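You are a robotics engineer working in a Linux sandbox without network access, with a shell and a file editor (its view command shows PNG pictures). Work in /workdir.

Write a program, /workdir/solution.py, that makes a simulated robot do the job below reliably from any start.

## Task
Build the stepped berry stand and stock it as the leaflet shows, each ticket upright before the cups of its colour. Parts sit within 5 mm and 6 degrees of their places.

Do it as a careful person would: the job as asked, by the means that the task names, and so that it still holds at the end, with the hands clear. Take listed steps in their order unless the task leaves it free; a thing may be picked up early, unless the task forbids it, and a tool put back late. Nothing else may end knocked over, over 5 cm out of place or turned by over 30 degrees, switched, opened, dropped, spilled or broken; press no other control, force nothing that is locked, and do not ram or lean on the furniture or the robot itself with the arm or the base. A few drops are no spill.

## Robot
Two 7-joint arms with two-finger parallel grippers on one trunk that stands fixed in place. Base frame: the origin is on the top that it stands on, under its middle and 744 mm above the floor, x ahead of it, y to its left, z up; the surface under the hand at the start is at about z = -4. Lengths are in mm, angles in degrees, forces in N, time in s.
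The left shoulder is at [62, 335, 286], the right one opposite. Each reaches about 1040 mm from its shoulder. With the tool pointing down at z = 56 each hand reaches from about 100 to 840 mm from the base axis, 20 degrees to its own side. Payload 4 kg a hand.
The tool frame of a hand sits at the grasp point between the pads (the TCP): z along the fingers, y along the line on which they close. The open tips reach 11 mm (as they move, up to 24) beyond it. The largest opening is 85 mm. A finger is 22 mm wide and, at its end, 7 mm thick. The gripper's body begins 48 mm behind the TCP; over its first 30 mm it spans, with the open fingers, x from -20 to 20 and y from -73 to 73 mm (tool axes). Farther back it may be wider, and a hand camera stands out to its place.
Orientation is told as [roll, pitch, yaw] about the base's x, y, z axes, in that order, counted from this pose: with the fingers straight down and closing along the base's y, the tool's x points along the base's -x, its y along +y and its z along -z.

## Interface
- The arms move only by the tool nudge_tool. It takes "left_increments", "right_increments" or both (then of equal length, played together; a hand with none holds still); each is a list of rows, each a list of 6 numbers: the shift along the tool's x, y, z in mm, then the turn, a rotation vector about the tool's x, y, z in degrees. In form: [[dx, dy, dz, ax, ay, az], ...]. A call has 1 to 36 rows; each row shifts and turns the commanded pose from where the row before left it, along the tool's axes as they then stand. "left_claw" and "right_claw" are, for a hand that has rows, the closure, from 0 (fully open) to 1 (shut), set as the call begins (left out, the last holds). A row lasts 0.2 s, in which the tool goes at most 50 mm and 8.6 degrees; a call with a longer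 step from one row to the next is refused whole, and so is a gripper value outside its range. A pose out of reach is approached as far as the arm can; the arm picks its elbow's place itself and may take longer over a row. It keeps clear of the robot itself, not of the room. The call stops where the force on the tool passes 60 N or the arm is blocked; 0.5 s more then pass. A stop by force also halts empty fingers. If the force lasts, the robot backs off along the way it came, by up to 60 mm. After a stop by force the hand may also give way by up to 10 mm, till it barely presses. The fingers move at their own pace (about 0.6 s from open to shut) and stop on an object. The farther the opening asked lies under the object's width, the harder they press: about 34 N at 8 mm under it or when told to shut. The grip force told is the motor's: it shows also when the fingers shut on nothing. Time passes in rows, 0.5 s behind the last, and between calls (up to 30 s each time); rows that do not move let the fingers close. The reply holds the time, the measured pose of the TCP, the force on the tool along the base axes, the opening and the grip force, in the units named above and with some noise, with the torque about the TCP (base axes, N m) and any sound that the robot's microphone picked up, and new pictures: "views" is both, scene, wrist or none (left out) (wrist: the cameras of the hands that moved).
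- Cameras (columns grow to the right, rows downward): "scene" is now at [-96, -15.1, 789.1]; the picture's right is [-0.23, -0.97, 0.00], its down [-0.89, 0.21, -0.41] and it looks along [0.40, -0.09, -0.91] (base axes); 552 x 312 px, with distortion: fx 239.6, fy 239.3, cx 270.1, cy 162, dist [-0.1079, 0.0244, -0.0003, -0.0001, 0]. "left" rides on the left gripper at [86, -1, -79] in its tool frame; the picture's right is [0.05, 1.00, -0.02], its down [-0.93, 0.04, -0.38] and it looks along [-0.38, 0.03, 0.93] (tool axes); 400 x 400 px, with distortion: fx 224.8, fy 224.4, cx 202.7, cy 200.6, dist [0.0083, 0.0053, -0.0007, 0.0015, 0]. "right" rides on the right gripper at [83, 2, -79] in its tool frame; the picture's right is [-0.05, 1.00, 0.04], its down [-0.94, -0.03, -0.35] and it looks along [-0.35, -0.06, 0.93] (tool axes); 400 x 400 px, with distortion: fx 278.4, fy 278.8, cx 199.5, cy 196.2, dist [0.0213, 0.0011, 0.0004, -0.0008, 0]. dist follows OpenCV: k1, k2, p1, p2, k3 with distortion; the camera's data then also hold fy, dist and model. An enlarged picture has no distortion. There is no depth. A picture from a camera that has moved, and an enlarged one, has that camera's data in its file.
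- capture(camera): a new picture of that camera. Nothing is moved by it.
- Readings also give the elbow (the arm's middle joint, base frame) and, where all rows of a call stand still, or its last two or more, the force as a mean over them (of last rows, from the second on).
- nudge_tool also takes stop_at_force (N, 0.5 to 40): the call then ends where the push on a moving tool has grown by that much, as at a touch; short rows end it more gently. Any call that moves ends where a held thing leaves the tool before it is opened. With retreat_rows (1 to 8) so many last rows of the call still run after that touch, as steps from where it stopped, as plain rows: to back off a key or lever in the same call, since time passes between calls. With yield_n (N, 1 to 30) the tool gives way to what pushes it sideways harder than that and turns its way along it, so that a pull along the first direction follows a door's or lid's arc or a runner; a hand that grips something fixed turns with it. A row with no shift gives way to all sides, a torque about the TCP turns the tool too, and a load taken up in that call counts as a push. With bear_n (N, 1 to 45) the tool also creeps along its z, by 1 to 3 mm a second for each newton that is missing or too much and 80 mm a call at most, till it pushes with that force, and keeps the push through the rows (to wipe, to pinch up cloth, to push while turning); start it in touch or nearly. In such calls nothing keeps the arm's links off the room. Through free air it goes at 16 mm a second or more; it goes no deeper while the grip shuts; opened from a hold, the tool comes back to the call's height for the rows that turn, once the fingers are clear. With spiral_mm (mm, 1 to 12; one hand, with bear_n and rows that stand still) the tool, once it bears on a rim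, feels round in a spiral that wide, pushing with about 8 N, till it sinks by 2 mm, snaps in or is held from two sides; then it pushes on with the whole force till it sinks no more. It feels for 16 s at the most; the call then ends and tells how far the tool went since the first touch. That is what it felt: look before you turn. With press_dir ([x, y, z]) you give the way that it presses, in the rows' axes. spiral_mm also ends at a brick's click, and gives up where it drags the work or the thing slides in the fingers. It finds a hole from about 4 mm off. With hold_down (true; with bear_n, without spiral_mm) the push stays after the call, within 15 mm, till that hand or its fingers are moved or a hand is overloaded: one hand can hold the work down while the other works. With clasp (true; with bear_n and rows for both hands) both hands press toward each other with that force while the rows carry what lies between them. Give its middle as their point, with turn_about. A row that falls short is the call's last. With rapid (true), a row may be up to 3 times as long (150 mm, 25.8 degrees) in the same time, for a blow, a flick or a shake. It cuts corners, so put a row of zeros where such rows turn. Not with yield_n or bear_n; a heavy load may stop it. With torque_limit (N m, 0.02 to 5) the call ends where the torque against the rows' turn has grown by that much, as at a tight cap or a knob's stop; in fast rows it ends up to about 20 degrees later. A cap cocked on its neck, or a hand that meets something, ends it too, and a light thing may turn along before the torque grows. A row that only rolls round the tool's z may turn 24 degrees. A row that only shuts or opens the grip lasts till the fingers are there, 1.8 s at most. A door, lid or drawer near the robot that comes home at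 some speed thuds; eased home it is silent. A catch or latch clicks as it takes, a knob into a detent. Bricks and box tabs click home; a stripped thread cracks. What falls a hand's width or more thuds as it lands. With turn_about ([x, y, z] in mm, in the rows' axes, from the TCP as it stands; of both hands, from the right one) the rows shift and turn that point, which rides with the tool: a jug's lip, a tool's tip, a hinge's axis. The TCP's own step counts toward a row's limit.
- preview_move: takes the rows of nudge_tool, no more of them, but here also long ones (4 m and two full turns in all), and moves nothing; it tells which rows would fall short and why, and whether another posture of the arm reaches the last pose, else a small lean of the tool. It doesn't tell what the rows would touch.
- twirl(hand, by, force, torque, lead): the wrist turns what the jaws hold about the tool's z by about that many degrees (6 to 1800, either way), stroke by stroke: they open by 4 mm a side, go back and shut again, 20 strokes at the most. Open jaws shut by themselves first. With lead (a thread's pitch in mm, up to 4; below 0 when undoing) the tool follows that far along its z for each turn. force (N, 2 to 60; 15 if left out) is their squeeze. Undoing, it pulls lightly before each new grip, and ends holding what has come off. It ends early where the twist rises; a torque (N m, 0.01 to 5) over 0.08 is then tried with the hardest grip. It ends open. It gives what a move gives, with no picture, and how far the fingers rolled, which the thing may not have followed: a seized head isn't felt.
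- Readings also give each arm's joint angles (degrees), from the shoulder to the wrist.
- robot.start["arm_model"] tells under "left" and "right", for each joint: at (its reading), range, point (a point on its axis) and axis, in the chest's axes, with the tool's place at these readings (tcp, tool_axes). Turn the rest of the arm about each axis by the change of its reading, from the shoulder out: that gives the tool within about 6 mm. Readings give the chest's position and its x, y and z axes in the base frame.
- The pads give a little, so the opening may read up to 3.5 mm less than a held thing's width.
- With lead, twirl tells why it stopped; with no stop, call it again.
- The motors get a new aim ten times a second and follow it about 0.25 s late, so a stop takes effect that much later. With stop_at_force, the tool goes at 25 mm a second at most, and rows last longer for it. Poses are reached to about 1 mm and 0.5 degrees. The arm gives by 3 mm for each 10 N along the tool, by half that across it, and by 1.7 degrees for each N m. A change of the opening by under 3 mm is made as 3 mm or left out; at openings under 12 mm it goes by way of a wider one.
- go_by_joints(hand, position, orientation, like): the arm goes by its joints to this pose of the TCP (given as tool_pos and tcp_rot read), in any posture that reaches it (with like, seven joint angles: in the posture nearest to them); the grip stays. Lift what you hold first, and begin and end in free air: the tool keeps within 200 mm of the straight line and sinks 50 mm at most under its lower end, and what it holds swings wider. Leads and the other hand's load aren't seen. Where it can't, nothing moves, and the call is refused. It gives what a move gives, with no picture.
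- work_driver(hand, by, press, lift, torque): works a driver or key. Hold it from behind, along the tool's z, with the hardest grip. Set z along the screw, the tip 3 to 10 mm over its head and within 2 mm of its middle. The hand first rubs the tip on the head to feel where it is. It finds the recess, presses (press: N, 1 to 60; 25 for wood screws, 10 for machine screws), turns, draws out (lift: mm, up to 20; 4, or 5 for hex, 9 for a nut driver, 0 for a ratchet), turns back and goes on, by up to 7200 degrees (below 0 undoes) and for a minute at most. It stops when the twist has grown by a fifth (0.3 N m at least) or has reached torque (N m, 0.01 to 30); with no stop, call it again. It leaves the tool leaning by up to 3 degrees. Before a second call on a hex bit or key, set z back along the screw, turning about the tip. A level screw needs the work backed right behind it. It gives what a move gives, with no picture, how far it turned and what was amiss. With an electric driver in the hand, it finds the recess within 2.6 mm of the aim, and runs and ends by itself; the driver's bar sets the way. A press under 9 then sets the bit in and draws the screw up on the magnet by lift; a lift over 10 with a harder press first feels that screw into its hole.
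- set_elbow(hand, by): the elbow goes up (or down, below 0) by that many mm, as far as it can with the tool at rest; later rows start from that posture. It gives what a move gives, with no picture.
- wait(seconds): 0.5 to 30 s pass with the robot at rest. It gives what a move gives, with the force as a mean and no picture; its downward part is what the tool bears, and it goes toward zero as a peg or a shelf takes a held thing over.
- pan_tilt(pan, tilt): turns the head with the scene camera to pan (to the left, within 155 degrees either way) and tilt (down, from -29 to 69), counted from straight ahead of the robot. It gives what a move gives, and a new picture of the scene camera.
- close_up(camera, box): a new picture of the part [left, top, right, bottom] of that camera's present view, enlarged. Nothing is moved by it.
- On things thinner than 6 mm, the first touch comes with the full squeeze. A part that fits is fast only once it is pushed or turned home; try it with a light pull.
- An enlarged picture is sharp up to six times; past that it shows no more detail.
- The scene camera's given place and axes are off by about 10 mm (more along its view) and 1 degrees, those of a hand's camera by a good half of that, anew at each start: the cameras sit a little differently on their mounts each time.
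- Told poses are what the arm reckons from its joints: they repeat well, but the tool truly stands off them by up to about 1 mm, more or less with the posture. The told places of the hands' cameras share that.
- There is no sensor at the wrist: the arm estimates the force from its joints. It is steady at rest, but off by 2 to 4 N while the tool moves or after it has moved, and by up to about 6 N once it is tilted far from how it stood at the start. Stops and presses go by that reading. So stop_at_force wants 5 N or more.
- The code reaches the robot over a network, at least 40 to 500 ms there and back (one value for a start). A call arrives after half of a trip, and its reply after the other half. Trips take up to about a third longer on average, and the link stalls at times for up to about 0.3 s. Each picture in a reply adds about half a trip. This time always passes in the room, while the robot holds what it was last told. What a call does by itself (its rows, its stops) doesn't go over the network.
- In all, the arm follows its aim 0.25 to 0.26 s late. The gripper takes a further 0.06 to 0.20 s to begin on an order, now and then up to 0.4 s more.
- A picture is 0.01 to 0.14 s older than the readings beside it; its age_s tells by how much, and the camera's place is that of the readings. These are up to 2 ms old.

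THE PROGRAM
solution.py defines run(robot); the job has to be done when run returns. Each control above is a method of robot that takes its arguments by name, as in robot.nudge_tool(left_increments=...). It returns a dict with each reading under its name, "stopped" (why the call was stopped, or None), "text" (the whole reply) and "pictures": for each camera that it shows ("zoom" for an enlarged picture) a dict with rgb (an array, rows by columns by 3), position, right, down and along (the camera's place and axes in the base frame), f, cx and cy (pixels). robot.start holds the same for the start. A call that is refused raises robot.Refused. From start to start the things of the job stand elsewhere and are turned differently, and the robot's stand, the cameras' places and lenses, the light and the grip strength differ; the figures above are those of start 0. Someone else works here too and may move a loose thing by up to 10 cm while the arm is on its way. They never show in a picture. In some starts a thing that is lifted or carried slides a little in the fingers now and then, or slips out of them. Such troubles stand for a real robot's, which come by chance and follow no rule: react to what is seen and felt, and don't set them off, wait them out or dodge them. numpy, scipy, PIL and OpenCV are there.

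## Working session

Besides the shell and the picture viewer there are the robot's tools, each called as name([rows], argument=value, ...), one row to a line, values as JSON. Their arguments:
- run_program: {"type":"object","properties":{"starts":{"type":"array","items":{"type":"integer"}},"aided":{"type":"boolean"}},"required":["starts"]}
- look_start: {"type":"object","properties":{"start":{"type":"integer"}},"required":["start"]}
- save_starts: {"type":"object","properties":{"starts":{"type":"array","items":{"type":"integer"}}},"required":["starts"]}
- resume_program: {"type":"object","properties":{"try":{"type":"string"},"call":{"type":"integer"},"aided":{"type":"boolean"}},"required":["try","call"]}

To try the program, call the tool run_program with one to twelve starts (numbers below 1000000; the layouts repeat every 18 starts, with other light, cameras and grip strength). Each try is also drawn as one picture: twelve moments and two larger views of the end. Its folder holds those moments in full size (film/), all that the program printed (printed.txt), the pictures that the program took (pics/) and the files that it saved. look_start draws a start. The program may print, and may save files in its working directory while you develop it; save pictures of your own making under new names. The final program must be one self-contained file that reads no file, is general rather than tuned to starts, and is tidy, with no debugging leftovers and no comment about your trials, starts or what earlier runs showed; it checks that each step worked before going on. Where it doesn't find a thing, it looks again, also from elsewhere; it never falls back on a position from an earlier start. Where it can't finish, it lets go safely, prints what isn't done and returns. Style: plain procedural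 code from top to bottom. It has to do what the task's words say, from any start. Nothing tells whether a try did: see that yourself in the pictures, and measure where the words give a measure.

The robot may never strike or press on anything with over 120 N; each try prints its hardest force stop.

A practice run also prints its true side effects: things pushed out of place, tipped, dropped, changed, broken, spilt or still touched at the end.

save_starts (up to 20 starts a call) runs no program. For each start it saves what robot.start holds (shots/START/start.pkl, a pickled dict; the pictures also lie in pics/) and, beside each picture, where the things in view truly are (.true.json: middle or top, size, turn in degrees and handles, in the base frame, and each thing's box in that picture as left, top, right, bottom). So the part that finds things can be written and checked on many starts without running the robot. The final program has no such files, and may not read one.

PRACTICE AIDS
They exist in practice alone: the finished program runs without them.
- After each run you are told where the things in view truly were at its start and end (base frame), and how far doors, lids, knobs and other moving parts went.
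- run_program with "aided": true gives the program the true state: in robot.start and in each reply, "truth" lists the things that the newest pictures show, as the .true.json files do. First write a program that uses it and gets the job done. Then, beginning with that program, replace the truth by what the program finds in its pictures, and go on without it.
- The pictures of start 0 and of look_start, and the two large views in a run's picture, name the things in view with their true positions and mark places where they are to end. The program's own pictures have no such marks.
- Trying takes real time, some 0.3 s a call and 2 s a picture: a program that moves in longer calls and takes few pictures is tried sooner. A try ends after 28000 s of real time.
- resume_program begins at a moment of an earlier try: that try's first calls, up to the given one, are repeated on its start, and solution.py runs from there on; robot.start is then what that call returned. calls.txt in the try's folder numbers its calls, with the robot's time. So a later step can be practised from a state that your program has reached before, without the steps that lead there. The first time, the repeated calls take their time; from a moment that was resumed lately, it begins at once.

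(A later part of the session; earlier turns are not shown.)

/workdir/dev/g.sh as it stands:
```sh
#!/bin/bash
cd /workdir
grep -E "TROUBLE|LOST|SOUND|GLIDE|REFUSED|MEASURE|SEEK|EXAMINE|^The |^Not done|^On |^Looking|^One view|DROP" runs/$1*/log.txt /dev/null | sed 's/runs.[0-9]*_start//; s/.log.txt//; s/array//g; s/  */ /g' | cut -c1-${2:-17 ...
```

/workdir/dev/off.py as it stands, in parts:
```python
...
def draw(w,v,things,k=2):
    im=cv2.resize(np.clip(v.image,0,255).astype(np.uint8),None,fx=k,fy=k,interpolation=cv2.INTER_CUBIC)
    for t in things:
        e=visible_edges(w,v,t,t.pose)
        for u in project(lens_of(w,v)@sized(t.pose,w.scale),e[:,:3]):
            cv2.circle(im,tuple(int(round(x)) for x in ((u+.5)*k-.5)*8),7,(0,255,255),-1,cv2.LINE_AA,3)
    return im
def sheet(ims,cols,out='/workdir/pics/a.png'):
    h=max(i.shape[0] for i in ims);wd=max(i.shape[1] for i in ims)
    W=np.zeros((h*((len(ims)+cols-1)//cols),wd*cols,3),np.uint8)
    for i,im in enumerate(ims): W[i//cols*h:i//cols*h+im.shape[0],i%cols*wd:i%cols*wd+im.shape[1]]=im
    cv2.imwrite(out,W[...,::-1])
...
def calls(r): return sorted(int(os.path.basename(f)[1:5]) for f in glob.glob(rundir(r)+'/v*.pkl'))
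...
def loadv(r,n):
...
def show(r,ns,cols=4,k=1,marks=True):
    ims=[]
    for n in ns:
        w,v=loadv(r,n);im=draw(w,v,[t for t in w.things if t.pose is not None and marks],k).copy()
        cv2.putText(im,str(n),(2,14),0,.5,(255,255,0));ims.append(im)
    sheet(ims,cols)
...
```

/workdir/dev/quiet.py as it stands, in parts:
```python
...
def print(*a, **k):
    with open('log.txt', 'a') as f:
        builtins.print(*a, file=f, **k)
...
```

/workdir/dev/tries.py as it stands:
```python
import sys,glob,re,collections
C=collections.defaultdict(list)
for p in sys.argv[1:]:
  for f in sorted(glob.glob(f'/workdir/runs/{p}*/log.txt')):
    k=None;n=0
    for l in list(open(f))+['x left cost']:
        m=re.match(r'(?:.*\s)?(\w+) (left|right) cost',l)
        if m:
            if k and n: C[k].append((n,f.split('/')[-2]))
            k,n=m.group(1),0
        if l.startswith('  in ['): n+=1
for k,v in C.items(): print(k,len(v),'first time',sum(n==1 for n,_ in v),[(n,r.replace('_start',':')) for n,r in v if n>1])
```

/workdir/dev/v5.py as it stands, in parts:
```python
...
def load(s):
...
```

run_program(starts=[73,75,78,79,81,82])

```text
start 73: the program ran to its end; ended at 987 s after 640 calls; force stops 0; side effects: none; picture: runs/043_start73/film.png
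truly, at the start (base frame, mm): grooved plinth middle [323.0, -140.0, 7.0], turned 13.0 degrees; stepped side middle [459.0, 112.0, 51.0], turned 94.0 degrees; stepped side middle [506.0, 116.0, 51.0], turned 94.0 degrees; cup tread middle [131.0, 145.0, -3.0], turned -84.0 degrees; cup tread middle [270.0, 125.0, -3.0], turned -66.0 degrees; cup tread middle [366.0, 202.0, -3.0], turned -78.0 degrees; cranberry cup middle [541.0, -188.0, 22.0], turned 81.0 degrees; cranberry cup middle [433.0, -444.0, 22.0], turned 171.0 degrees; cranberry cup middle [228.0, -596.0, 22.0], turned -173.0 degrees; cranberry ticket middle [536.0, -380.0, 14.0], turned -85.0 degrees; blueberry cup middle [272.0, -333.0, 22.0], turned 169.0 degrees; blueberry cup middle [320.0, -533.0, 22.0], turned -99.0 degrees; blueberry cup middle [625.0, -427.0, 22.0], turned 10.0 degrees; blueberry ticket middle [530.0, -310.0, 14.0], turned 95.0 degrees; gooseberry cup middle [442.0, -379.0, 22.0], turned -29.0 degrees; gooseberry cup middle [282.0, -401.0, 22.0], turned 88.0 degrees
truly, at the end (base frame, mm): grooved plinth middle [323.0, -140.0, 7.0], turned 13.0 degrees; stepped side middle [207.0, -156.0, 51.0], turned 103.0 degrees; stepped side middle [435.0, -104.0, 51.0], turned 103.0 degrees; cup tread middle [308.0, -70.0, 96.0], turned -167.0 degrees; cup tread middle [321.0, -130.0, 66.0], turned -167.0 degrees; cup tread middle [334.0, -191.0, 36.0], turned 13.0 degrees; cranberry cup middle [266.0, -206.0, 65.0], turned 50.0 degrees; cranberry cup middle [240.0, -85.0, 125.0], turned -45.0 degrees; cranberry cup middle [253.0, -145.0, 95.0], turned -51.0 degrees; cranberry ticket middle [277.0, -255.0, 31.0], turned -167.0 degrees; blueberry cup middle [307.0, -69.0, 125.0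], turned -160.0 degrees; blueberry cup middle [321.0, -129.0, 95.0], turned -99.0 degrees; blueberry cup middle [334.0, -189.0, 65.0], turned 97.0 degrees; blueberry ticket middle [345.0, -240.0, 31.0], turned 13.0 degrees; gooseberry cup middle [390.0, -115.0, 95.0], turned 51.0 degrees; gooseberry cup middle [403.0, -175.0, 65.0], turned 60.0 degrees

start 75: the program ran to its end; ended at 1007 s after 656 calls; force stops 0; side effects: none; picture: runs/043_start75/film.png
truly, at the start (base frame, mm): grooved plinth middle [305.0, -252.0, 14.0], turned 178.0 degrees; stepped side middle [532.0, 79.0, 63.0], turned 77.0 degrees; stepped side middle [585.0, 67.0, 63.0], turned 77.0 degrees; cup tread middle [174.0, 109.0, 2.0], turned 84.0 degrees; cup tread middle [314.0, 65.0, 2.0], turned -95.0 degrees; cup tread middle [421.0, 105.0, 2.0], turned -92.0 degrees; cranberry cup middle [-36.0, -458.0, 31.0], turned 92.0 degrees; cranberry cup middle [88.0, -450.0, 31.0], turned -148.0 degrees; cranberry cup middle [312.0, -590.0, 31.0], turned -139.0 degrees; cranberry ticket middle [399.0, -539.0, 21.0], turned -98.0 degrees; blueberry cup middle [372.0, -736.0, 31.0], turned 28.0 degrees; blueberry cup middle [84.0, -595.0, 31.0], turned -106.0 degrees; blueberry cup middle [531.0, -567.0, 31.0], turned -6.0 degrees; blueberry ticket middle [410.0, -461.0, 21.0], turned 82.0 degrees; gooseberry cup middle [219.0, -526.0, 31.0], turned 14.0 degrees; gooseberry cup middle [341.0, -461.0, 31.0], turned 49.0 degrees
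truly, at the end (base frame, mm): grooved plinth middle [305.0, -252.0, 14.0], turned 178.0 degrees; stepped side middle [172.0, -259.0, 63.0], turned -92.0 degrees; stepped side middle [437.0, -269.0, 63.0], turned -92.0 degrees; cup tread middle [301.0, -334.0, 115.0], turned -2.0 degrees; cup tread middle [304.0, -264.0, 81.0], turned -2.0 degrees; cup tread middle [307.0, -193.0, 46.0], turned -2.0 degrees; cranberry cup middle [384.0, -268.0, 113.0], turned -111.0 degrees; cranberry cup middle [381.0, -337.0, 147.0], turned -90.0 degrees; cranberry cup middle [387.0, -197.0, 79.0], turned -20.0 degrees; cranberry ticket middle [388.0, -138.0, 40.0], turned -2.0 degrees; blueberry cup middle [305.0, -264.0, 113.0], turned 95.0 degrees; blueberry cup middle [302.0, -334.0, 147.0], turned -30.0 degrees; blueberry cup middle [307.0, -193.0, 79.0], turned 112.0 degrees; blueberry ticket middle [309.0, -135.0, 40.0], turned 177.0 degrees; gooseberry cup middle [226.0, -260.0, 113.0], turned 125.0 degrees; gooseberry cup middle [228.0, -191.0, 79.0], turned 122.0 degrees

start 78: the program ran to its end; ended at 1992 s after 1217 calls; force stops 0; side effects: bs cranberry2 broken; picture: runs/043_start78/film.png
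truly, at the start (base frame, mm): grooved plinth middle [263.0, 53.0, 14.0], turned -94.0 degrees; stepped side middle [441.0, 205.0, 59.0], turned 88.0 degrees; stepped side middle [490.0, 204.0, 59.0], turned 88.0 degrees; cup tread middle [171.0, 457.0, 3.0], turned 90.0 degrees; cup tread middle [294.0, 359.0, 3.0], turned -89.0 degrees; cup tread middle [391.0, 361.0, 3.0], turned -99.0 degrees; cranberry cup middle [194.0, -277.0, 29.0], turned -80.0 degrees; cranberry cup middle [338.0, -446.0, 29.0], turned 23.0 degrees; cranberry cup middle [559.0, -266.0, 29.0], turned 162.0 degrees; cranberry ticket middle [406.0, -256.0, 20.0], turned -93.0 degrees; blueberry cup middle [226.0, -165.0, 29.0], turned -106.0 degrees; blueberry cup middle [-10.0, -194.0, 29.0], turned 32.0 degrees; blueberry cup middle [430.0, -64.0, 29.0], turned -80.0 degrees; blueberry ticket middle [410.0, -184.0, 21.0], turned -93.0 degrees; gooseberry cup middle [342.0, -383.0, 29.0], turned 162.0 degrees; gooseberry cup middle [101.0, -166.0, 29.0], turned 80.0 degrees
truly, at the end (base frame, mm): grooved plinth middle [263.0, 53.0, 14.0], turned -94.0 degrees; stepped side middle [282.0, 173.0, 59.0], turned -4.0 degrees; stepped side middle [266.0, -69.0, 59.0], turned -4.0 degrees; cup tread middle [338.0, 48.0, 106.0], turned -94.0 degrees; cup tread middle [274.0, 53.0, 75.0], turned -94.0 degrees; cup tread middle [210.0, 57.0, 44.0], turned 86.0 degrees; cranberry cup middle [215.0, 129.0, 73.0], turned -82.0 degrees; cranberry cup middle [279.0, 124.0, 105.0], turned -10.0 degrees; cranberry cup middle [344.0, 123.0, 136.0], turned -113.0 degrees; cranberry ticket middle [161.0, 133.0, 38.0], turned 86.0 degrees; blueberry cup middle [273.0, 53.0, 105.0], turned 171.0 degrees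; blueberry cup middle [338.0, 49.0, 136.0], turned -64.0 degrees; blueberry cup middle [209.0, 58.0, 73.0], turned 84.0 degrees; blueberry ticket middle [158.0, 60.0, 38.0], turned 86.0 degrees; gooseberry cup middle [334.0, -23.0, 136.0], turned -157.0 degrees; gooseberry cup middle [204.0, -15.0, 73.0], turned -33.0 degrees

start 79: the program ran to its end; ended at 1881 s after 842 calls; force stops 0; side effects: none; picture: runs/043_start79/film.png
truly, at the start (base frame, mm): grooved plinth middle [368.0, -36.0, 8.0], turned -97.0 degrees; stepped side middle [561.0, 278.0, 58.0], turned 63.0 degrees; stepped side middle [608.0, 254.0, 58.0], turned 63.0 degrees; cup tread middle [201.0, 293.0, -3.0], turned 81.0 degrees; cup tread middle [319.0, 358.0, -3.0], turned -102.0 degrees; cup tread middle [445.0, 294.0, -3.0], turned -105.0 degrees; cranberry cup middle [177.0, -87.0, 26.0], turned 75.0 degrees; cranberry cup middle [353.0, -294.0, 26.0], turned -91.0 degrees; cranberry cup middle [265.0, -329.0, 26.0], turned 169.0 degrees; cranberry ticket middle [439.0, -354.0, 16.0], turned -99.0 degrees; blueberry cup middle [531.0, -307.0, 26.0], turned 112.0 degrees; blueberry cup middle [609.0, -430.0, 26.0], turned 5.0 degrees; blueberry cup middle [174.0, -217.0, 26.0], turned 99.0 degrees; blueberry ticket middle [427.0, -433.0, 16.0], turned 81.0 degrees; gooseberry cup middle [147.0, 110.0, 26.0], turned -50.0 degrees; gooseberry cup middle [154.0, -368.0, 26.0], turned 163.0 degrees
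truly, at the end (base frame, mm): grooved plinth middle [368.0, -36.0, 8.0], turned -97.0 degrees; stepped side middle [363.0, -170.0, 58.0], turned -7.0 degrees; stepped side middle [396.0, 94.0, 58.0], turned -7.0 degrees; cup tread middle [450.0, -46.0, 110.0], turned 83.0 degrees; cup tread middle [379.0, -38.0, 76.0], turned -97.0 degrees; cup tread middle [309.0, -29.0, 41.0], turned 83.0 degrees; cranberry cup middle [319.0, 50.0, 74.0], turned 137.0 degrees; cranberry cup middle [389.0, 42.0, 109.0], turned -89.0 degrees; cranberry cup middle [459.0, 32.0, 143.0], turned -164.0 degrees; cranberry ticket middle [439.0, -354.0, 16.0], turned -99.0 degrees; blueberry cup middle [380.0, -37.0, 109.0], turned 133.0 degrees; blueberry cup middle [309.0, -28.0, 74.0], turned 39.0 degrees; blueberry cup middle [449.0, -48.0, 143.0], turned 55.0 degrees; blueberry ticket middle [427.0, -433.0, 16.0], turned 81.0 degrees; gooseberry cup middle [300.0, -107.0, 74.0], turned -117.0 degrees; gooseberry cup middle [579.0, -83.0, 14.0], turned -24.0 degrees

start 81: the program ran to its end; ended at 1369 s after 773 calls; force stops 0; side effects: none; picture: runs/043_start81/film.png
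truly, at the start (base frame, mm): grooved plinth middle [294.0, 150.0, 14.0], turned -90.0 degrees; stepped side middle [496.0, 464.0, 61.0], turned 102.0 degrees; stepped side middle [545.0, 474.0, 61.0], turned 102.0 degrees; cup tread middle [118.0, 518.0, 4.0], turned -139.0 degrees; cup tread middle [286.0, 525.0, 4.0], turned -93.0 degrees; cup tread middle [387.0, 523.0, 4.0], turned -99.0 degrees; cranberry cup middle [123.0, 87.0, 30.0], turned -117.0 degrees; cranberry cup middle [217.0, -112.0, 30.0], turned -162.0 degrees; cranberry cup middle [567.0, -165.0, 30.0], turned -98.0 degrees; cranberry ticket middle [416.0, -132.0, 21.0], turned -91.0 degrees; blueberry cup middle [307.0, -75.0, 30.0], turned -162.0 degrees; blueberry cup middle [530.0, -277.0, 30.0], turned -33.0 degrees; blueberry cup middle [212.0, -281.0, 30.0], turned -98.0 degrees; blueberry ticket middle [417.0, -58.0, 21.0], turned 89.0 degrees; gooseberry cup middle [247.0, -216.0, 30.0], turned -10.0 degrees; gooseberry cup middle [524.0, -39.0, 30.0], turned -6.0 degrees
truly, at the end (base frame, mm): grooved plinth middle [293.0, 150.0, 14.0], turned -90.0 degrees; stepped side middle [304.0, 26.0, 61.0], turned 0.0 degrees; stepped side middle [305.0, 274.0, 61.0], turned -1.0 degrees; cup tread middle [238.0, 151.0, 45.0], turned 90.0 degrees; cup tread middle [371.0, 150.0, 109.0], turned 90.0 degrees; cup tread middle [304.0, 150.0, 77.0], turned 90.0 degrees; cranberry cup middle [304.0, 225.0, 108.0], turned 147.0 degrees; cranberry cup middle [370.0, 225.0, 140.0], turned -118.0 degrees; cranberry cup middle [238.0, 225.0, 76.0], turned -101.0 degrees; cranberry ticket middle [184.0, 226.0, 39.0], turned -90.0 degrees; blueberry cup middle [304.0, 151.0, 108.0], turned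 -178.0 degrees; blueberry cup middle [238.0, 152.0, 76.0], turned 103.0 degrees; blueberry cup middle [370.0, 150.0, 140.0], turned -143.0 degrees; blueberry ticket middle [183.0, 151.0, 40.0], turned 90.0 degrees; gooseberry cup middle [369.0, 76.0, 140.0], turned 16.0 degrees; gooseberry cup middle [304.0, 76.0, 108.0], turned 60.0 degrees

start 82: the program ran to its end; ended at 1349 s after 866 calls; force stops 0; side effects: none; picture: runs/043_start82/film.png
truly, at the start (base frame, mm): grooved plinth middle [374.0, -105.0, 16.0], turned -78.0 degrees; stepped side middle [456.0, 248.0, 64.0], turned 101.0 degrees; stepped side middle [507.0, 258.0, 64.0], turned 101.0 degrees; cup tread middle [115.0, 92.0, 5.0], turned 121.0 degrees; cup tread middle [234.0, 224.0, 5.0], turned -82.0 degrees; cup tread middle [367.0, 239.0, 5.0], turned -68.0 degrees; cranberry cup middle [451.0, -568.0, 33.0], turned -15.0 degrees; cranberry cup middle [518.0, -462.0, 33.0], turned 169.0 degrees; cranberry cup middle [606.0, -226.0, 33.0], turned 162.0 degrees; cranberry ticket middle [589.0, -383.0, 23.0], turned -79.0 degrees; blueberry cup middle [195.0, -328.0, 33.0], turned 38.0 degrees; blueberry cup middle [171.0, -253.0, 33.0], turned 73.0 degrees; blueberry cup middle [350.0, -455.0, 33.0], turned -50.0 degrees; blueberry ticket middle [574.0, -308.0, 23.0], turned 101.0 degrees; gooseberry cup middle [370.0, -334.0, 33.0], turned 168.0 degrees; gooseberry cup middle [481.0, -286.0, 33.0], turned 135.0 degrees
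truly, at the end (base frame, mm): grooved plinth middle [374.0, -106.0, 16.0], turned -78.0 degrees; stepped side middle [412.0, -228.0, 64.0], turned 12.0 degrees; stepped side middle [360.0, 22.0, 64.0], turned 12.0 degrees; cup tread middle [452.0, -89.0, 114.0], turned 102.0 degrees; cup tread middle [320.0, -118.0, 48.0], turned -78.0 degrees; cup tread middle [385.0, -103.0, 81.0], turned -78.0 degrees; cranberry cup middle [303.0, -43.0, 79.0], turned 51.0 degrees; cranberry cup middle [369.0, -30.0, 112.0], turned -149.0 degrees; cranberry cup middle [436.0, -16.0, 145.0], turned -165.0 degrees; cranberry ticket middle [248.0, -55.0, 42.0], turned -78.0 degrees; blueberry cup middle [451.0, -91.0, 145.0], turned -10.0 degrees; blueberry cup middle [386.0, -104.0, 112.0], turned 7.0 degrees; blueberry cup middle [318.0, -117.0, 79.0], turned -46.0 degrees; blueberry ticket middle [265.0, -129.0, 42.0], turned 102.0 degrees; gooseberry cup middle [335.0, -192.0, 79.0], turned 154.0 degrees; gooseberry cup middle [468.0, -165.0, 145.0], turned -113.0 degrees
```

```bash
cd /workdir && dev/g.sh 043 | head -120; python3 dev/tries.py 043
```

```text
73:The stand is built and stocked.
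75:The stand is built and stocked.
78:TROUBLE: the fingers did not get hold of the red cup.
78:TROUBLE: the fingers did not get hold of the red cup.
78:TROUBLE: the fingers did not get hold of the red cup.
78:TROUBLE: the fingers did not get hold of the red cup.
78:TROUBLE: the fingers did not get hold of the red cup.
78:TROUBLE: the fingers did not get hold of the red cup.
78:TROUBLE: the fingers did not get hold of the red cup.
78:TROUBLE: the fingers did not get hold of the red cup.
78:TROUBLE: the fingers did not get hold of the red cup.
78:TROUBLE: the fingers did not get hold of the red cup.
78:The stand is built and stocked.
79:TROUBLE: the fingers did not get hold of the red cup.
79:TROUBLE: the fingers did not get hold of the red cup.
79: [761] SOUND ['heard: thud']
79: match 0.13LOST []
79:TROUBLE: the green cup slipped out.
79: SEEK green cup scene (([ 591.97, -101.25, 14.46]), 82) 0.6
79: EXAMINE green cup (([577.93, -82.12, 14.62]), 82) 0.77
79:TROUBLE: no green cup can be taken to its seat.
79:TROUBLE: no green cup can be taken to its seat.
79:TROUBLE: no green cup can be taken to its seat.
79:TROUBLE: no green cup can be taken to its seat.
79:TROUBLE: no green cup can be taken to its seat.
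79:TROUBLE: no green cup can be taken to its seat.
79:TROUBLE: no green cup can be taken to its seat.
79:TROUBLE: no green cup can be taken to its seat.
79:TROUBLE: no green cup can be taken to its seat.
79:Not done: green cup, red ticket, blue ticket, green ticket
81: tread 0.98TROUBLE: the tread is not where it was.
81: red cup 0.37TROUBLE: the red cup is not where it was.
81: SEEK red cup scene (([ 560.87, -145.74, 31.45]), 0) 0.97
81: EXAMINE red cup (([ 559.49, -145.75, 31.36]), 0) 0.94
81:The stand is built and stocked.
82:TROUBLE: the fingers did not get hold of the red cup.
82:TROUBLE: the fingers did not get hold of the red cup.
82:TROUBLE: the fingers did not get hold of the green cup.
82:The stand is built and stocked.
side 12 first time 12 []
tread 18 first time 18 []
cup 53 first time 53 []
ticket 15 first time 15 []
```

```bash
cd /workdir && for s in 73 75 78 79 81 82; do echo == $s $(grep strength runs/043_start$s/log.txt | tr '\n' ' '); grep -h "wedge" runs/043_start$s/log.txt | sed 's/  wedge //; s/False//; s/True/STUCK/' | tr '\n' '|'; echo; done
```

```text
== 73 strength 22.2 strength 19.5
3.2 4.6 20.3 4.0 STUCK|2.5 1.8 0.9 2.1 |2.9 2.2 1.9 3.5 |3.2 1.8 4.2 4.1 |2.7 2.2 1.7 2.2 |3.4 2.2 4.3 4.2 |3.0 2.2 2.3 3.4 |2.9 1.4 2.7 3.0 |2.9 1.4 2.7 3.5 |3.4 2.2 3.5 3.2 |2.9 1.8 2.4 3.9 |
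== 75 strength 45.4 strength 45.3
3.2 1.3 5.4 0.0 STUCK|2.5 1.0 3.6 4.1 |2.3 1.0 3.5 -1.8 STUCK|1.6 1.0 1.5 1.4 |1.6 1.0 0.0 -0.5 |2.0 1.7 0.6 1.3 |2.0 1.0 3.2 5.2 |2.0 1.0 3.3 2.0 |2.0 1.3 0.8 1.3 |2.0 1.3 1.5 0.3 |2.0 1.7 0.1 0.3 |2.4 2.4 2.4 3.0 |2.4 1.7 3.3 4.3 |
== 78 strength 44.3 strength 29.8
3.2 2.7 0.1 1.5 |4.1 3.8 0.1 0.6 |4.6 4.6 0.0 -0.1 |5.0 4.6 0.0 0.5 |5.0 4.6 0.0 -0.6 |5.0 4.6 0.0 0.5 |5.0 4.6 0.1 -0.2 |5.0 4.6 0.1 0.6 |3.2 2.2 3.7 5.0 |5.0 4.2 8.0 -0.9 STUCK|4.3 3.4 4.2 4.5 |3.8 3.4 0.0 -1.3 |4.3 4.2 0.1 -0.9 |4.7 4.2 0.1 0.2 |5.0 5.4 0.3 0.5 |5.0 5.4 0.2 0.1 |5.0 5.4 0.1 0.3 |5.0 5.4 0.0 0.7 |5.0 5.4 0.0 -0.1 |5.0 5.1 0.2 0.8 |5.0 5.4 0.0 0.1 |5.0 5.4 0.0 0.9 |5.0 5.4 0.1 0.2 |5.0 5.1 0.6 0.6 |5.0 5.4 0.2 -0.6 |5.0 5.4 0.0 0.2 |5.0 5.4 0.1 -0.9 |5.0 5.4 0.0 -0.3 |5.0 5.4 0.0 -1.1 |5.0 5.4 0.0 0.0 |5.0 5.4 0.0 0.0 |5.0 5.4 0.0 -0.6 |5.0 5.4 0.0 0.7 |5.0 5.4 0.0 -1.2 |5.0 5.4 0.0 -0.9 |5.0 5.4 0.3 -0.4 |5.0 5.4 0.0 -1.0 |5.0 5.4 0.0 -0.2 |5.0 5.4 0.1 0.3 |5.0 5.4 0.1 0.0 |5.0 5.4 0.0 0.7 |5.0 5.4 0.3 0.8 |5.0 5.4 0.1 0.4 |5.0 5.1 0.5 0.0 |5.0 3.8 5.5 -0.1 STUCK|4.3 2.7 4.3 3.5 |3.0 2.2 3.6 4.4 |2.8 2.2 1.6 4.9 |3.6 2.2 2.6 2.6 |3.8 2.7 3.9 3.3 |3.4 3.8 2.0 -0.2 STUCK|2.8 2.7 0.9 0.4 |
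== 79 strength 73.2 strength 73.1
3.2 3.1 1.6 1.4 STUCK|2.5 1.5 2.7 4.4 STUCK|1.8 1.5 2.5 5.5 STUCK|1.5 1.5 0.2 2.7 |1.9 2.1 0.5 1.3 |2.3 1.5 0.4 1.4 |2.7 2.9 1.8 2.1 |3.1 2.9 0.6 1.7 |3.5 2.9 1.1 2.0 |3.2 2.9 0.7 0.0 |4.1 3.7 1.3 0.2 |4.6 4.5 2.6 2.3 |3.5 3.7 1.5 3.2 |4.6 4.0 4.5 2.6 |4.1 3.7 1.0 -2.2 STUCK|3.4 3.7 2.4 1.4 |3.5 2.9 0.9 2.9 |3.9 3.7 2.1 1.3 |4.3 4.5 2.7 1.9 |3.4 2.9 1.7 0.5 |3.4 2.9 1.5 0.9 |3.4 2.9 0.7 0.3 |
== 81 strength 32.4 strength 32.7
3.2 1.6 3.2 1.6 STUCK|2.5 0.4 4.8 -0.7 STUCK|1.8 1.0 1.8 5.1 |1.8 1.3 0.0 1.0 |2.2 1.3 3.1 3.2 STUCK|1.5 1.3 0.8 2.0 |3.2 2.5 2.6 0.1 STUCK|2.5 1.3 3.5 -1.6 STUCK|1.8 0.4 2.7 -2.5 STUCK|1.5 1.0 0.2 0.0 |1.5 1.0 1.7 2.8 |1.5 1.3 0.2 0.7 |1.5 1.3 0.0 -0.5 |1.9 1.3 0.0 -0.6 |2.3 1.6 1.9 3.2 |2.3 1.3 3.0 -0.5 STUCK|1.6 1.3 1.4 2.7 |1.6 1.0 1.9 1.1 |1.6 1.0 1.4 2.1 |
== 82 strength 62.7 strength 58.3
3.2 2.7 2.1 1.3 STUCK|2.5 2.4 0.9 2.8 STUCK|1.8 1.6 0.5 0.7 |2.2 2.0 1.4 2.9 STUCK|1.5 1.2 0.4 1.0 |1.9 2.0 0.2 3.1 |2.3 2.0 0.2 1.7 |2.7 2.7 1.6 2.8 STUCK|2.0 1.6 0.3 2.3 |2.4 2.4 1.3 1.4 |2.4 2.7 0.9 -0.1 |2.4 2.7 0.8 0.8 |2.4 2.7 0.7 3.3 |3.2 2.7 1.3 0.7 |4.1 3.1 2.7 0.1 |4.4 3.9 2.8 2.3 |4.6 3.9 1.9 1.0 STUCK|3.9 3.5 1.8 -0.7 STUCK|3.2 2.7 1.7 1.9 STUCK|2.4 2.4 2.2 2.4 STUCK|2.4 2.0 0.1 2.8 |2.8 2.4 2.0 2.7 |2.8 2.7 0.7 2.8 |2.8 2.7 1.2 3.5 |
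```

```bash
cd /workdir && grep -n "" runs/043_start78/log.txt | sed -n '/red cup/,$p' | grep -v "loose\|stand \[" | sed -n 1,400p | grep -n "cup\|wedge\|stopped\|==" | cut -d: -f3- | cut -c1-150 | sed -n 8,90p
```

```text
== call 213 clock 375.3 cpu 43
red cup right cost 1.3 lean 12 [ 559.   -265.47   -3.31]
  wedge 3.2 2.7 0.1 1.5 False
  wedge 4.1 3.8 0.1 0.6 False
  wedge 4.6 4.6 0.0 -0.1 False
  wedge 5.0 4.6 0.0 0.5 False
TROUBLE: the fingers did not get hold of the red cup.
== call 257 clock 449.2 cpu 46
red cup right cost 2.0 lean 0 [ 559.41 -264.87   -3.24]
  wedge 5.0 4.6 0.0 -0.6 False
  wedge 5.0 4.6 0.0 0.5 False
  wedge 5.0 4.6 0.1 -0.2 False
  wedge 5.0 4.6 0.1 0.6 False
TROUBLE: the fingers did not get hold of the red cup.
== call 308 clock 532.9 cpu 49
red cup left cost 2.0 lean 12 [ 194.31 -276.91   -3.28]
  wedge 3.2 2.2 3.7 5.0 False
  seat red cup [ 0.52 -0.06  0.9   0.47  0.66  0.  ] 0.79 91
== call 343 clock 587.4 cpu 52
red cup right cost 2.6 lean 12 [ 338.44 -446.02   -3.32]
   [355] nudge_tool stopped: stopped in row 16 (right hand): the force on the tool changed by as much as was asked; the
  wedge 5.0 4.2 8.0 -0.9 True
  wedge 4.3 3.4 4.2 4.5 False
  seat red cup [0.89 0.69 0.62 0.2  0.49 0.05] 0.86 84
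== call 383 clock 646.7 cpu 55
red cup right cost 5.6 lean 0 [ 556.49 -265.85   -3.28]
  wedge 3.8 3.4 0.0 -1.3 False
  wedge 4.3 4.2 0.1 -0.9 False
  wedge 4.7 4.2 0.1 0.2 False
  wedge 5.0 5.4 0.3 0.5 False
TROUBLE: the fingers did not get hold of the red cup.
== call 433 clock 727.0 cpu 57
red cup right cost 4.1 lean 12 [ 552.42 -265.94   -3.29]
  wedge 5.0 5.4 0.2 0.1 False
  wedge 5.0 5.4 0.1 0.3 False
  wedge 5.0 5.4 0.0 0.7 False
  wedge 5.0 5.4 0.0 -0.1 False
TROUBLE: the fingers did not get hold of the red cup.
== call 484 clock 809.7 cpu 58
red cup right cost 4.9 lean 12 [ 556.6  -262.86   -3.32]
  wedge 5.0 5.1 0.2 0.8 False
  wedge 5.0 5.4 0.0 0.1 False
  wedge 5.0 5.4 0.0 0.9 False
  wedge 5.0 5.4 0.1 0.2 False
TROUBLE: the fingers did not get hold of the red cup.
== call 544 clock 901.3 cpu 60
  seat red cup [ 0.48  0.37 -0.27  0.43  0.22  0.02] 0.8 299
  seat red cup [-0.52  0.07 -0.02  0.65  0.52 -0.04] 0.78 205
red cup right cost 8.6 lean 12 [ 561.96 -260.51   -3.25]
  wedge 5.0 5.1 0.6 0.6 False
  wedge 5.0 5.4 0.2 -0.6 False
  wedge 5.0 5.4 0.0 0.2 False
  wedge 5.0 5.4 0.1 -0.9 False
TROUBLE: the fingers did not get hold of the red cup.
== call 617 clock 1015.1 cpu 63
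red cup right cost 7.8 lean 12 [ 561.7  -260.74   -3.19]
  wedge 5.0 5.4 0.0 -0.3 False
  wedge 5.0 5.4 0.0 -1.1 False
  wedge 5.0 5.4 0.0 0.0 False
  wedge 5.0 5.4 0.0 0.0 False
TROUBLE: the fingers did not get hold of the red cup.
== call 673 clock 1105.0 cpu 65
red cup right cost 8.9 lean 12 [ 566.63 -259.84   -3.21]
  wedge 5.0 5.4 0.0 -0.6 False
  wedge 5.0 5.4 0.0 0.7 False
  wedge 5.0 5.4 0.0 -1.2 False
  wedge 5.0 5.4 0.0 -0.9 False
TROUBLE: the fingers did not get hold of the red cup.
== call 724 clock 1191.2 cpu 68
  seat red cup [ 0.27  0.31 -0.28  0.42  0.39  0.01] 0.82 299
  seat red cup [-0.64  0.1  -0.06  0.63  0.5  -0.04] 0.77 205
red cup right cost 16.9 lean 12 [ 570.95 -259.84   -3.22]
  wedge 5.0 5.4 0.3 -0.4 False
  wedge 5.0 5.4 0.0 -1.0 False
  wedge 5.0 5.4 0.0 -0.2 False
  wedge 5.0 5.4 0.1 0.3 False
TROUBLE: the fingers did not get hold of the red cup.
== call 793 clock 1303.5 cpu 71
red cup right cost 11.9 lean 12 [ 571.24 -259.87   -3.27]
  wedge 5.0 5.4 0.1 0.0 False
  wedge 5.0 5.4 0.0 0.7 False
  wedge 5.0 5.4 0.3 0.8 False
  wedge 5.0 5.4 0.1 0.4 False
```

```bash
cd /workdir && cat dev/off.py; cat dev/x_cup7.py; cat dev/x_load.py
```

```text
import sys,pickle;sys.path.insert(0,'/workdir')
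import solution as S
from solution import *
np.set_printoptions(precision=2,suppress=True,linewidth=200)
def world(st):
    return SimpleNamespace(reading=st,arms={h:read_arm(st,h) for h in HANDS},correction={c:np.zeros(7) for c in HANDS+('scene',)},scale=1.0,things=[])
def mkview(w,p):
    P=shift(*p['position']);P[:3,:3]=Rotation.from_matrix(np.array([p['right'],p['down'],p['along']]).T).as_matrix()
    w.reading=p['read']
    return SimpleNamespace(camera=p['cam'],pose=P,focal=p['f'],middle=np.array([p['cx'],p['cy']]),image=p['rgb'].astype(np.float32),robot=np.vstack([arm_blocks(w,h) for h in HANDS]+[mast_blocks()]))
def draw(w,v,things,k=2):
    im=cv2.resize(np.clip(v.image,0,255).astype(np.uint8),None,fx=k,fy=k,interpolation=cv2.INTER_CUBIC)
    for t in things:
        e=visible_edges(w,v,t,t.pose)
        for u in project(lens_of(w,v)@sized(t.pose,w.scale),e[:,:3]):
            cv2.circle(im,tuple(int(round(x)) for x in ((u+.5)*k-.5)*8),7,(0,255,255),-1,cv2.LINE_AA,3)
    return im
def sheet(ims,cols,out='/workdir/pics/a.png'):
    h=max(i.shape[0] for i in ims);wd=max(i.shape[1] for i in ims)
    W=np.zeros((h*((len(ims)+cols-1)//cols),wd*cols,3),np.uint8)
    for i,im in enumerate(ims): W[i//cols*h:i//cols*h+im.shape[0],i%cols*wd:i%cols*wd+im.shape[1]]=im
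    cv2.imwrite(out,W[...,::-1])
COL={'cran':'red','blue':'blue','goos':'green'}
def from_truth(t):
    k=t['name'].split()[-1]
    return new_thing(k,shift(*t['centre'][:2],t['foot_top_z'][0])@turn(Z,t['yaw']),COL.get(t['name'][:4]))
def flat(x): return twist([x[0],x[1],x[2],0,0,x[3]])
import glob,os,time
def rundir(r): return sorted(glob.glob(f'/workdir/runs/{r}*'))[-1]
def calls(r): return sorted(int(os.path.basename(f)[1:5]) for f in glob.glob(rundir(r)+'/v*.pkl'))
_shape={}
def loadv(r,n):
    v,d=pickle.load(open(rundir(r)+'/v%04d.pkl'%n,'rb'))
    v=SimpleNamespace(**v);v.image=cv2.imdecode(v.image,1).astype(np.float32);w=SimpleNamespace(**d)
    for t in w.things:
        if t.name not in _shape: _shape[t.name]=new_thing(t.kind,None,t.colour)
        for k in('edges','spots','core','blocks'): setattr(t,k,getattr(_shape[t.name],k))
    w.plinth=w.things[0];w.held={h:None if i is None else w.things[i] for h,i in w.held.items()}
    for h in HANDS:
        if w.held[h]: w.held[h].pose=tool_of(w,h)@w.hold[h]
    return w,v
def show(r,ns,cols=4,k=1,marks=True):
    ims=[]
    for n in ns:
        w,v=loadv(r,n);im=draw(w,v,[t for t in w.things if t.pose is not None and marks],k).copy()
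        cv2.putText(im,str(n),(2,14),0,.5,(255,255,0));ims.append(im)
    sheet(ims,cols)
import builtins; print = S.print = builtins.print
def checkpoints(r): return sorted(int(os.path.basename(f)[1:5]) for f in glob.glob(rundir(r)+'/w*.pkl'))
def loadw(r,n=None):
    w=SimpleNamespace(**pickle.load(open(rundir(r)+'/w%04d.pkl'%(n if n and n>0 else checkpoints(r)[n or 0]),'rb')))
    for t in w.things:
        f=new_thing(t.kind,None,t.colour)
        for k,x in vars(f).items():
            if k in('edges','spots','core','blocks','misses') or not hasattr(t,k): setattr(t,k,x)
    return w
def chainplan(w,t,goals):
    t0=time.time();out=[];G=grips(w,t)
    for i in range(4):
        d=plan_transfer(w,[t],G,goals);p=d or plan_relay(w,t,G,goals)
        if not p: out.append('FAIL');break
        out.append('%s w%d %d>%d %s'%(p.hand[0],p.grip.width,round(180-tilt_of(p.tool)),round(180-tilt_of(p.target@p.grip.pose)),'seat' if d else 'slot' if any(gap(p.target,s)[0]<1 for s in free_slots(w,t)) else 't%d'%round(tilt_of(p.target))))
        if d: break
        t.pose=p.target
    return ' | '.join(out),round(time.time()-t0)
PLAN = [(0, 20), (24, 20), (36, 15), (48, 11), (12, 20), (0, 13), (58, 13), (36, 20)]
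def run(robot):
    w = loaded_world(robot)
    cups = [t for t in w.things if t.kind == 'cup']
    last = 'right'
    for lean, depth in PLAN:
        s = w.scale
        opts = []
        for thing in cups[:4]:
            for l in {lean, -lean}:
                g = new_grip(s * (CUP.rim - 1) * Z, 2 * s * CUP.rim_radius, depth, np.eye(4), l, 0)
                opts += [(best_approach(w, h, thing, thing.pose @ likenesses(thing) @ g.pose, g.width + 12, True), h, g, thing) for h in HANDS]
        (c, tool, joints), hand, g, thing = min(opts, key=lambda o: o[0][0] + 3 * (o[1] != last))
        if c == np.inf: continue
        cups = [x for x in cups if x is not thing]; last = hand
        out = []
        try:
            travel(w, other_hand(hand), PARKED); travel(w, hand, joints)
            for squeeze in (4.5, 5.5):
                glide(w, hand, shift(z=50) @ tool, 10, g.width - squeeze)
                t = true_of(w, hand, thing)
                if length(thing.pose[:2, 3] - t['centre'][:2]) > 12: out.append('moved'); break
                at = shift(*(t['centre'][:2] - thing.pose[:2, 3])) @ tool
                glide(w, hand, shift(z=34) @ at, 6)
                r = nudge(w, hand, np.vstack([rows_between(tool_of(w, hand), at, 1.5), np.zeros((1, 6))]), stop_at_force=20)
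                out.append('| %.1f: left %.0f %.1f/%.1f F%.0f%s' % (squeeze, tool_of(w, hand)[2, 3] - at[2, 3], g.width - r[hand + '_width'], r[hand + '_grip_force'], r[hand + '_wrist_force'][2], '!' * bool(r['stopped'])))
                snap(w, hand); t1 = min((x for x in TRUTH['last'] if x['name'].endswith('cup')), key=lambda x: length(np.array(x['centre']) - t['centre']))
                p = tool_of(w, hand)
                r = nudge(w, hand, np.vstack([rows_between(p, shift(z=12) @ p, 4), np.zeros((4, 6))]))
                r2 = call(w, 'wait', seconds=8)
                t2 = true_of(w, hand, thing)
                out.append('moved %.0f lift %.0f tilt %.0f f %.1f %.1f' % (length(np.array(t1['centre']) - t['centre']), t2['centre'][2] - t['centre'][2], t2['tilt'], r[hand + '_grip_force'], r2[hand + '_grip_force']))
                nudge(w, hand, rows_between(tool_of(w, hand), shift(z=1) @ p, 4))
                set_fingers(w, hand, g.width + 10)
                glide(w, hand, shift(z=50) @ tool, 10)
        except Trouble as e:
            out.append(str(e)[:50]); set_fingers(w, hand, g.width + 10); back_off(w, hand)
        print(thing.colour[0], hand[0], lean, depth, ' '.join(out))
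import glob
def loaded_world(robot):
    p = np.array(robot.start['truth'][0]['centre'][:2])
    best = None
    for r in ('020_start1', '035_start79', '020_start3', '035_start73', '035_start74', '035_start75', '021_start9', '020_start11'):
        w = SimpleNamespace(**pickle.load(open(sorted(glob.glob('/workdir/runs/%s/w0*.pkl' % r))[0], 'rb')))
        e = length(w.plinth.pose[:2, 3] - p) + 100 * length(w.mount['left'][:3, 3] - new_world(robot).mount['left'][:3, 3])
        if best is None or e < best[0]: best = (e, w, r)
    w, fresh = best[1], new_world(robot)
    for k in ('robot', 'reading', 'arms', 'head', 'cameras', 'mount', 'held', 'hold', 'grasp', 'random', 'stand_lost'): setattr(w, k, getattr(fresh, k))
    w.things = [varied(new_thing(t.kind, t.pose, t.colour), sunk=t.sunk) for t in w.things]; w.plinth = w.things[0]
    print(best[2], round(best[0], 1), w.strength)
    return w
def true_of(w, hand, thing):
    tr = call(w, 'capture', camera=hand)['truth']
    return min((t for t in tr if t['name'].endswith(thing.kind)), key=lambda t: length(np.array(t['centre'][:2]) - thing.pose[:2, 3]))
```

```bash
cd /workdir && sed -n 213,262p runs/043_start78/calls.txt | cut -c1-150; cd dev && python3 -c "
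from off import *
ns=[n for n in calls('043_start78') if 213<n<257]; print(ns)
show('043_start78',ns[:8],4,1)
"; grep -n "broken" -r /workdir/runs/043_start78/*.txt | head
```

```text
213 375.4 s close_up
214 381.0 s go_by_joints
215 382.1 s wait
216 386.0 s go_by_joints
217 387.1 s wait
218 387.2 s close_up
219 389.1 s nudge_tool
220 389.3 s close_up
221 391.6 s nudge_tool
222 393.0 s nudge_tool
223 393.1 s close_up
224 394.2 s nudge_tool
225 399.9 s nudge_tool
226 401.5 s nudge_tool
227 403.3 s nudge_tool
228 403.4 s close_up
229 404.5 s nudge_tool
230 406.1 s nudge_tool
231 406.2 s close_up
232 407.4 s nudge_tool
233 413.0 s nudge_tool
234 414.4 s nudge_tool
235 416.0 s nudge_tool
236 416.1 s close_up
237 417.2 s nudge_tool
238 418.7 s nudge_tool
239 418.8 s close_up
240 419.9 s nudge_tool
241 425.5 s nudge_tool
242 426.6 s wait
243 427.7 s wait
244 429.2 s nudge_tool
245 430.8 s nudge_tool
246 430.9 s close_up
247 432.1 s nudge_tool
248 433.7 s nudge_tool
249 433.9 s close_up
250 435.0 s nudge_tool
251 440.6 s nudge_tool
252 441.7 s wait
253 442.8 s wait
254 444.4 s nudge_tool
255 446.0 s nudge_tool
256 447.2 s nudge_tool
257 449.2 s nudge_tool
258 450.5 s nudge_tool
259 452.3 s nudge_tool
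260 456.3 s go_by_joints
261 457.4 s wait
262 458.8 s nudge_tool
[218, 220, 223, 228, 231, 236, 239, 246, 249]
```

View /workdir/pics/a.png

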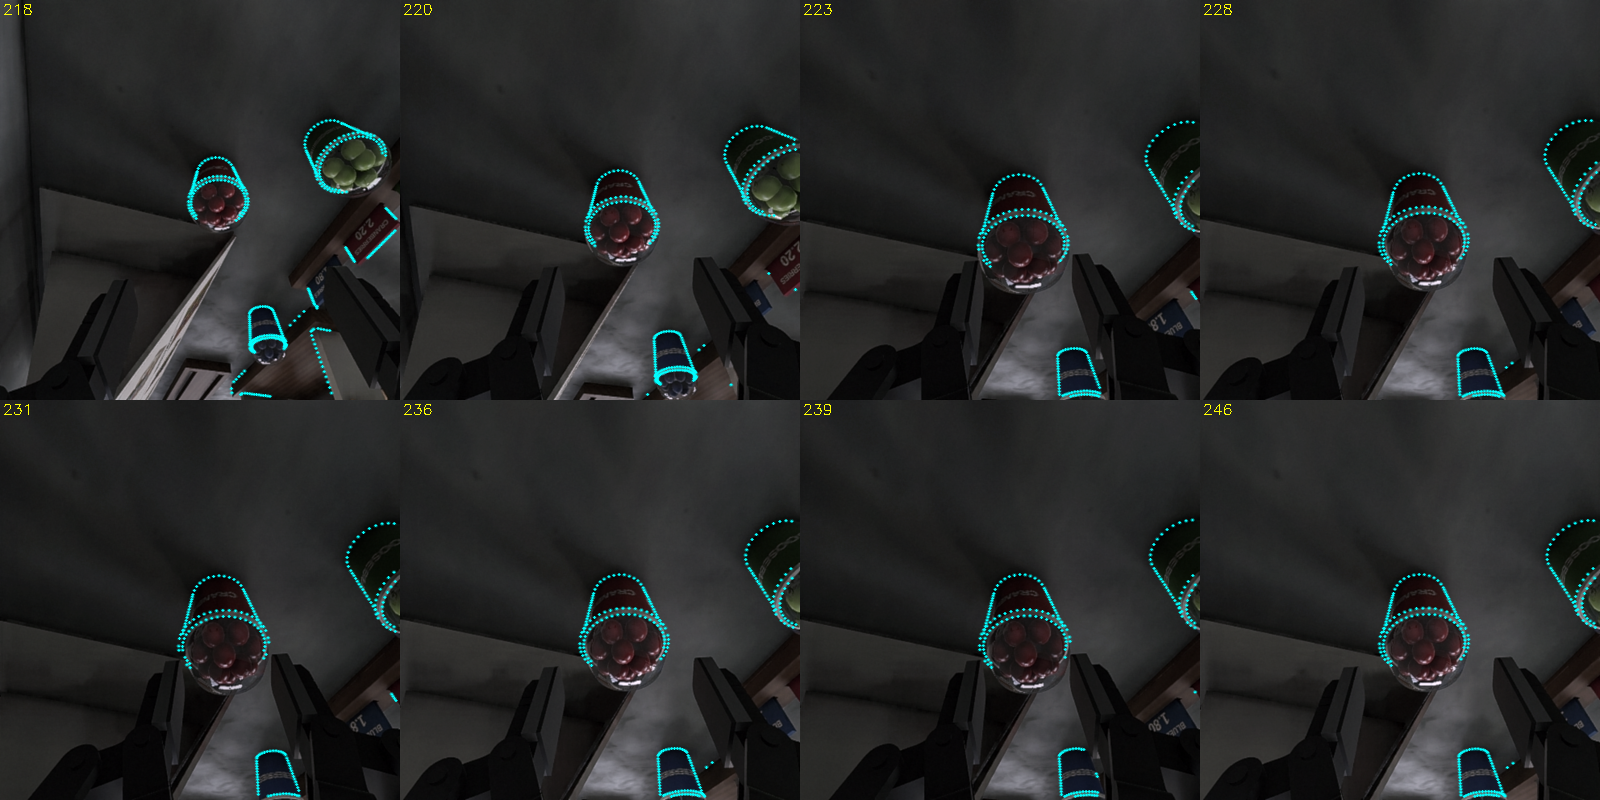

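save_starts(starts=[78])

```text
shots/78: start.pkl, pics/000_scene.true.json, pics/000_right.true.json, pics/000_left.true.json
```

```bash
cd /workdir && python3 -c "
import json,glob
for f in glob.glob('shots/78/pics/*.true.json'):
    d=json.load(open(f))
    d=d if isinstance(d,list) else d.get('things',d)
    for t in d:
        if 'cup' in t['name'] and 'tread' not in t['name']: print({k:v for k,v in t.items() if k not in('box',)})
    break
"; cd dev && python3 -c "
from off import *
ims=[]
for n in (223,239):
    w,v=loadv('043_start78',n)
    for m in (0,1):
        ims.append(draw(w,v,[t for t in w.things if t.pose is not None and m],3)[450:930,480:860])
sheet(ims,4); print(w.scale)
"; sed -n '/call 213/,/call 257/p' ../runs/043_start78/log.txt
```

```text
{'name': 'cranberry cup', 'centre': [194.0, -277.0, 29.0], 'size': [46.0, 46.0, 64.0], 'yaw': -80.0, 'tilt': 0, 'foot_top_z': [-3.0, 62.0]}
{'name': 'cranberry cup', 'centre': [338.0, -446.0, 29.0], 'size': [46.0, 46.0, 64.0], 'yaw': 23.0, 'tilt': 0, 'foot_top_z': [-3.0, 62.0]}
{'name': 'cranberry cup', 'centre': [559.0, -266.0, 29.0], 'size': [46.0, 46.0, 64.0], 'yaw': 162.0, 'tilt': 0, 'foot_top_z': [-3.0, 62.0]}
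{'name': 'blueberry cup', 'centre': [226.0, -165.0, 29.0], 'size': [46.0, 46.0, 64.0], 'yaw': -106.0, 'tilt': 0, 'foot_top_z': [-3.0, 62.0]}
{'name': 'blueberry cup', 'centre': [-10.0, -194.0, 29.0], 'size': [46.0, 46.0, 64.0], 'yaw': 32.0, 'tilt': 0, 'foot_top_z': [-3.0, 62.0]}
{'name': 'blueberry cup', 'centre': [430.0, -64.0, 29.0], 'size': [46.0, 46.0, 64.0], 'yaw': -80.0, 'tilt': 0, 'foot_top_z': [-3.0, 62.0]}
{'name': 'gooseberry cup', 'centre': [342.0, -383.0, 29.0], 'size': [46.0, 46.0, 64.0], 'yaw': 162.0, 'tilt': 0, 'foot_top_z': [-3.0, 62.0]}
{'name': 'gooseberry cup', 'centre': [101.0, -166.0, 29.0], 'size': [46.0, 46.0, 64.0], 'yaw': 80.0, 'tilt': 0, 'foot_top_z': [-3.0, 62.0]}
0.9823644396605823
== call 213 clock 375.3 cpu 43
red cup right cost 1.3 lean 12 [ 559.   -265.47   -3.31]
  loose [-0.49 -0.41  0.03 -0.  ] 0.86
  loose [-0.   -0.09  0.03  0.  ] 0.83
  loose [-0.24  0.2   0.01  0.  ] 0.75
  wedge 3.2 2.7 0.1 1.5 False
  loose [0.41 0.45 0.01 0.  ] 0.53
  loose [-0.18  0.25  0.01  0.  ] 0.56
  wedge 4.1 3.8 0.1 0.6 False
  loose [ 0.81  0.08 -0.01  0.  ] 0.55
  loose [-0.2  -0.   -0.01  0.  ] 0.53
  wedge 4.6 4.6 0.0 -0.1 False
  loose [0.47 0.09 0.01 0.  ] 0.56
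  loose [-0.17  0.03 -0.01  0.  ] 0.54
  wedge 5.0 4.6 0.0 0.5 False
TROUBLE: the fingers did not get hold of the red cup.
== call 257 clock 449.2 cpu 46
```

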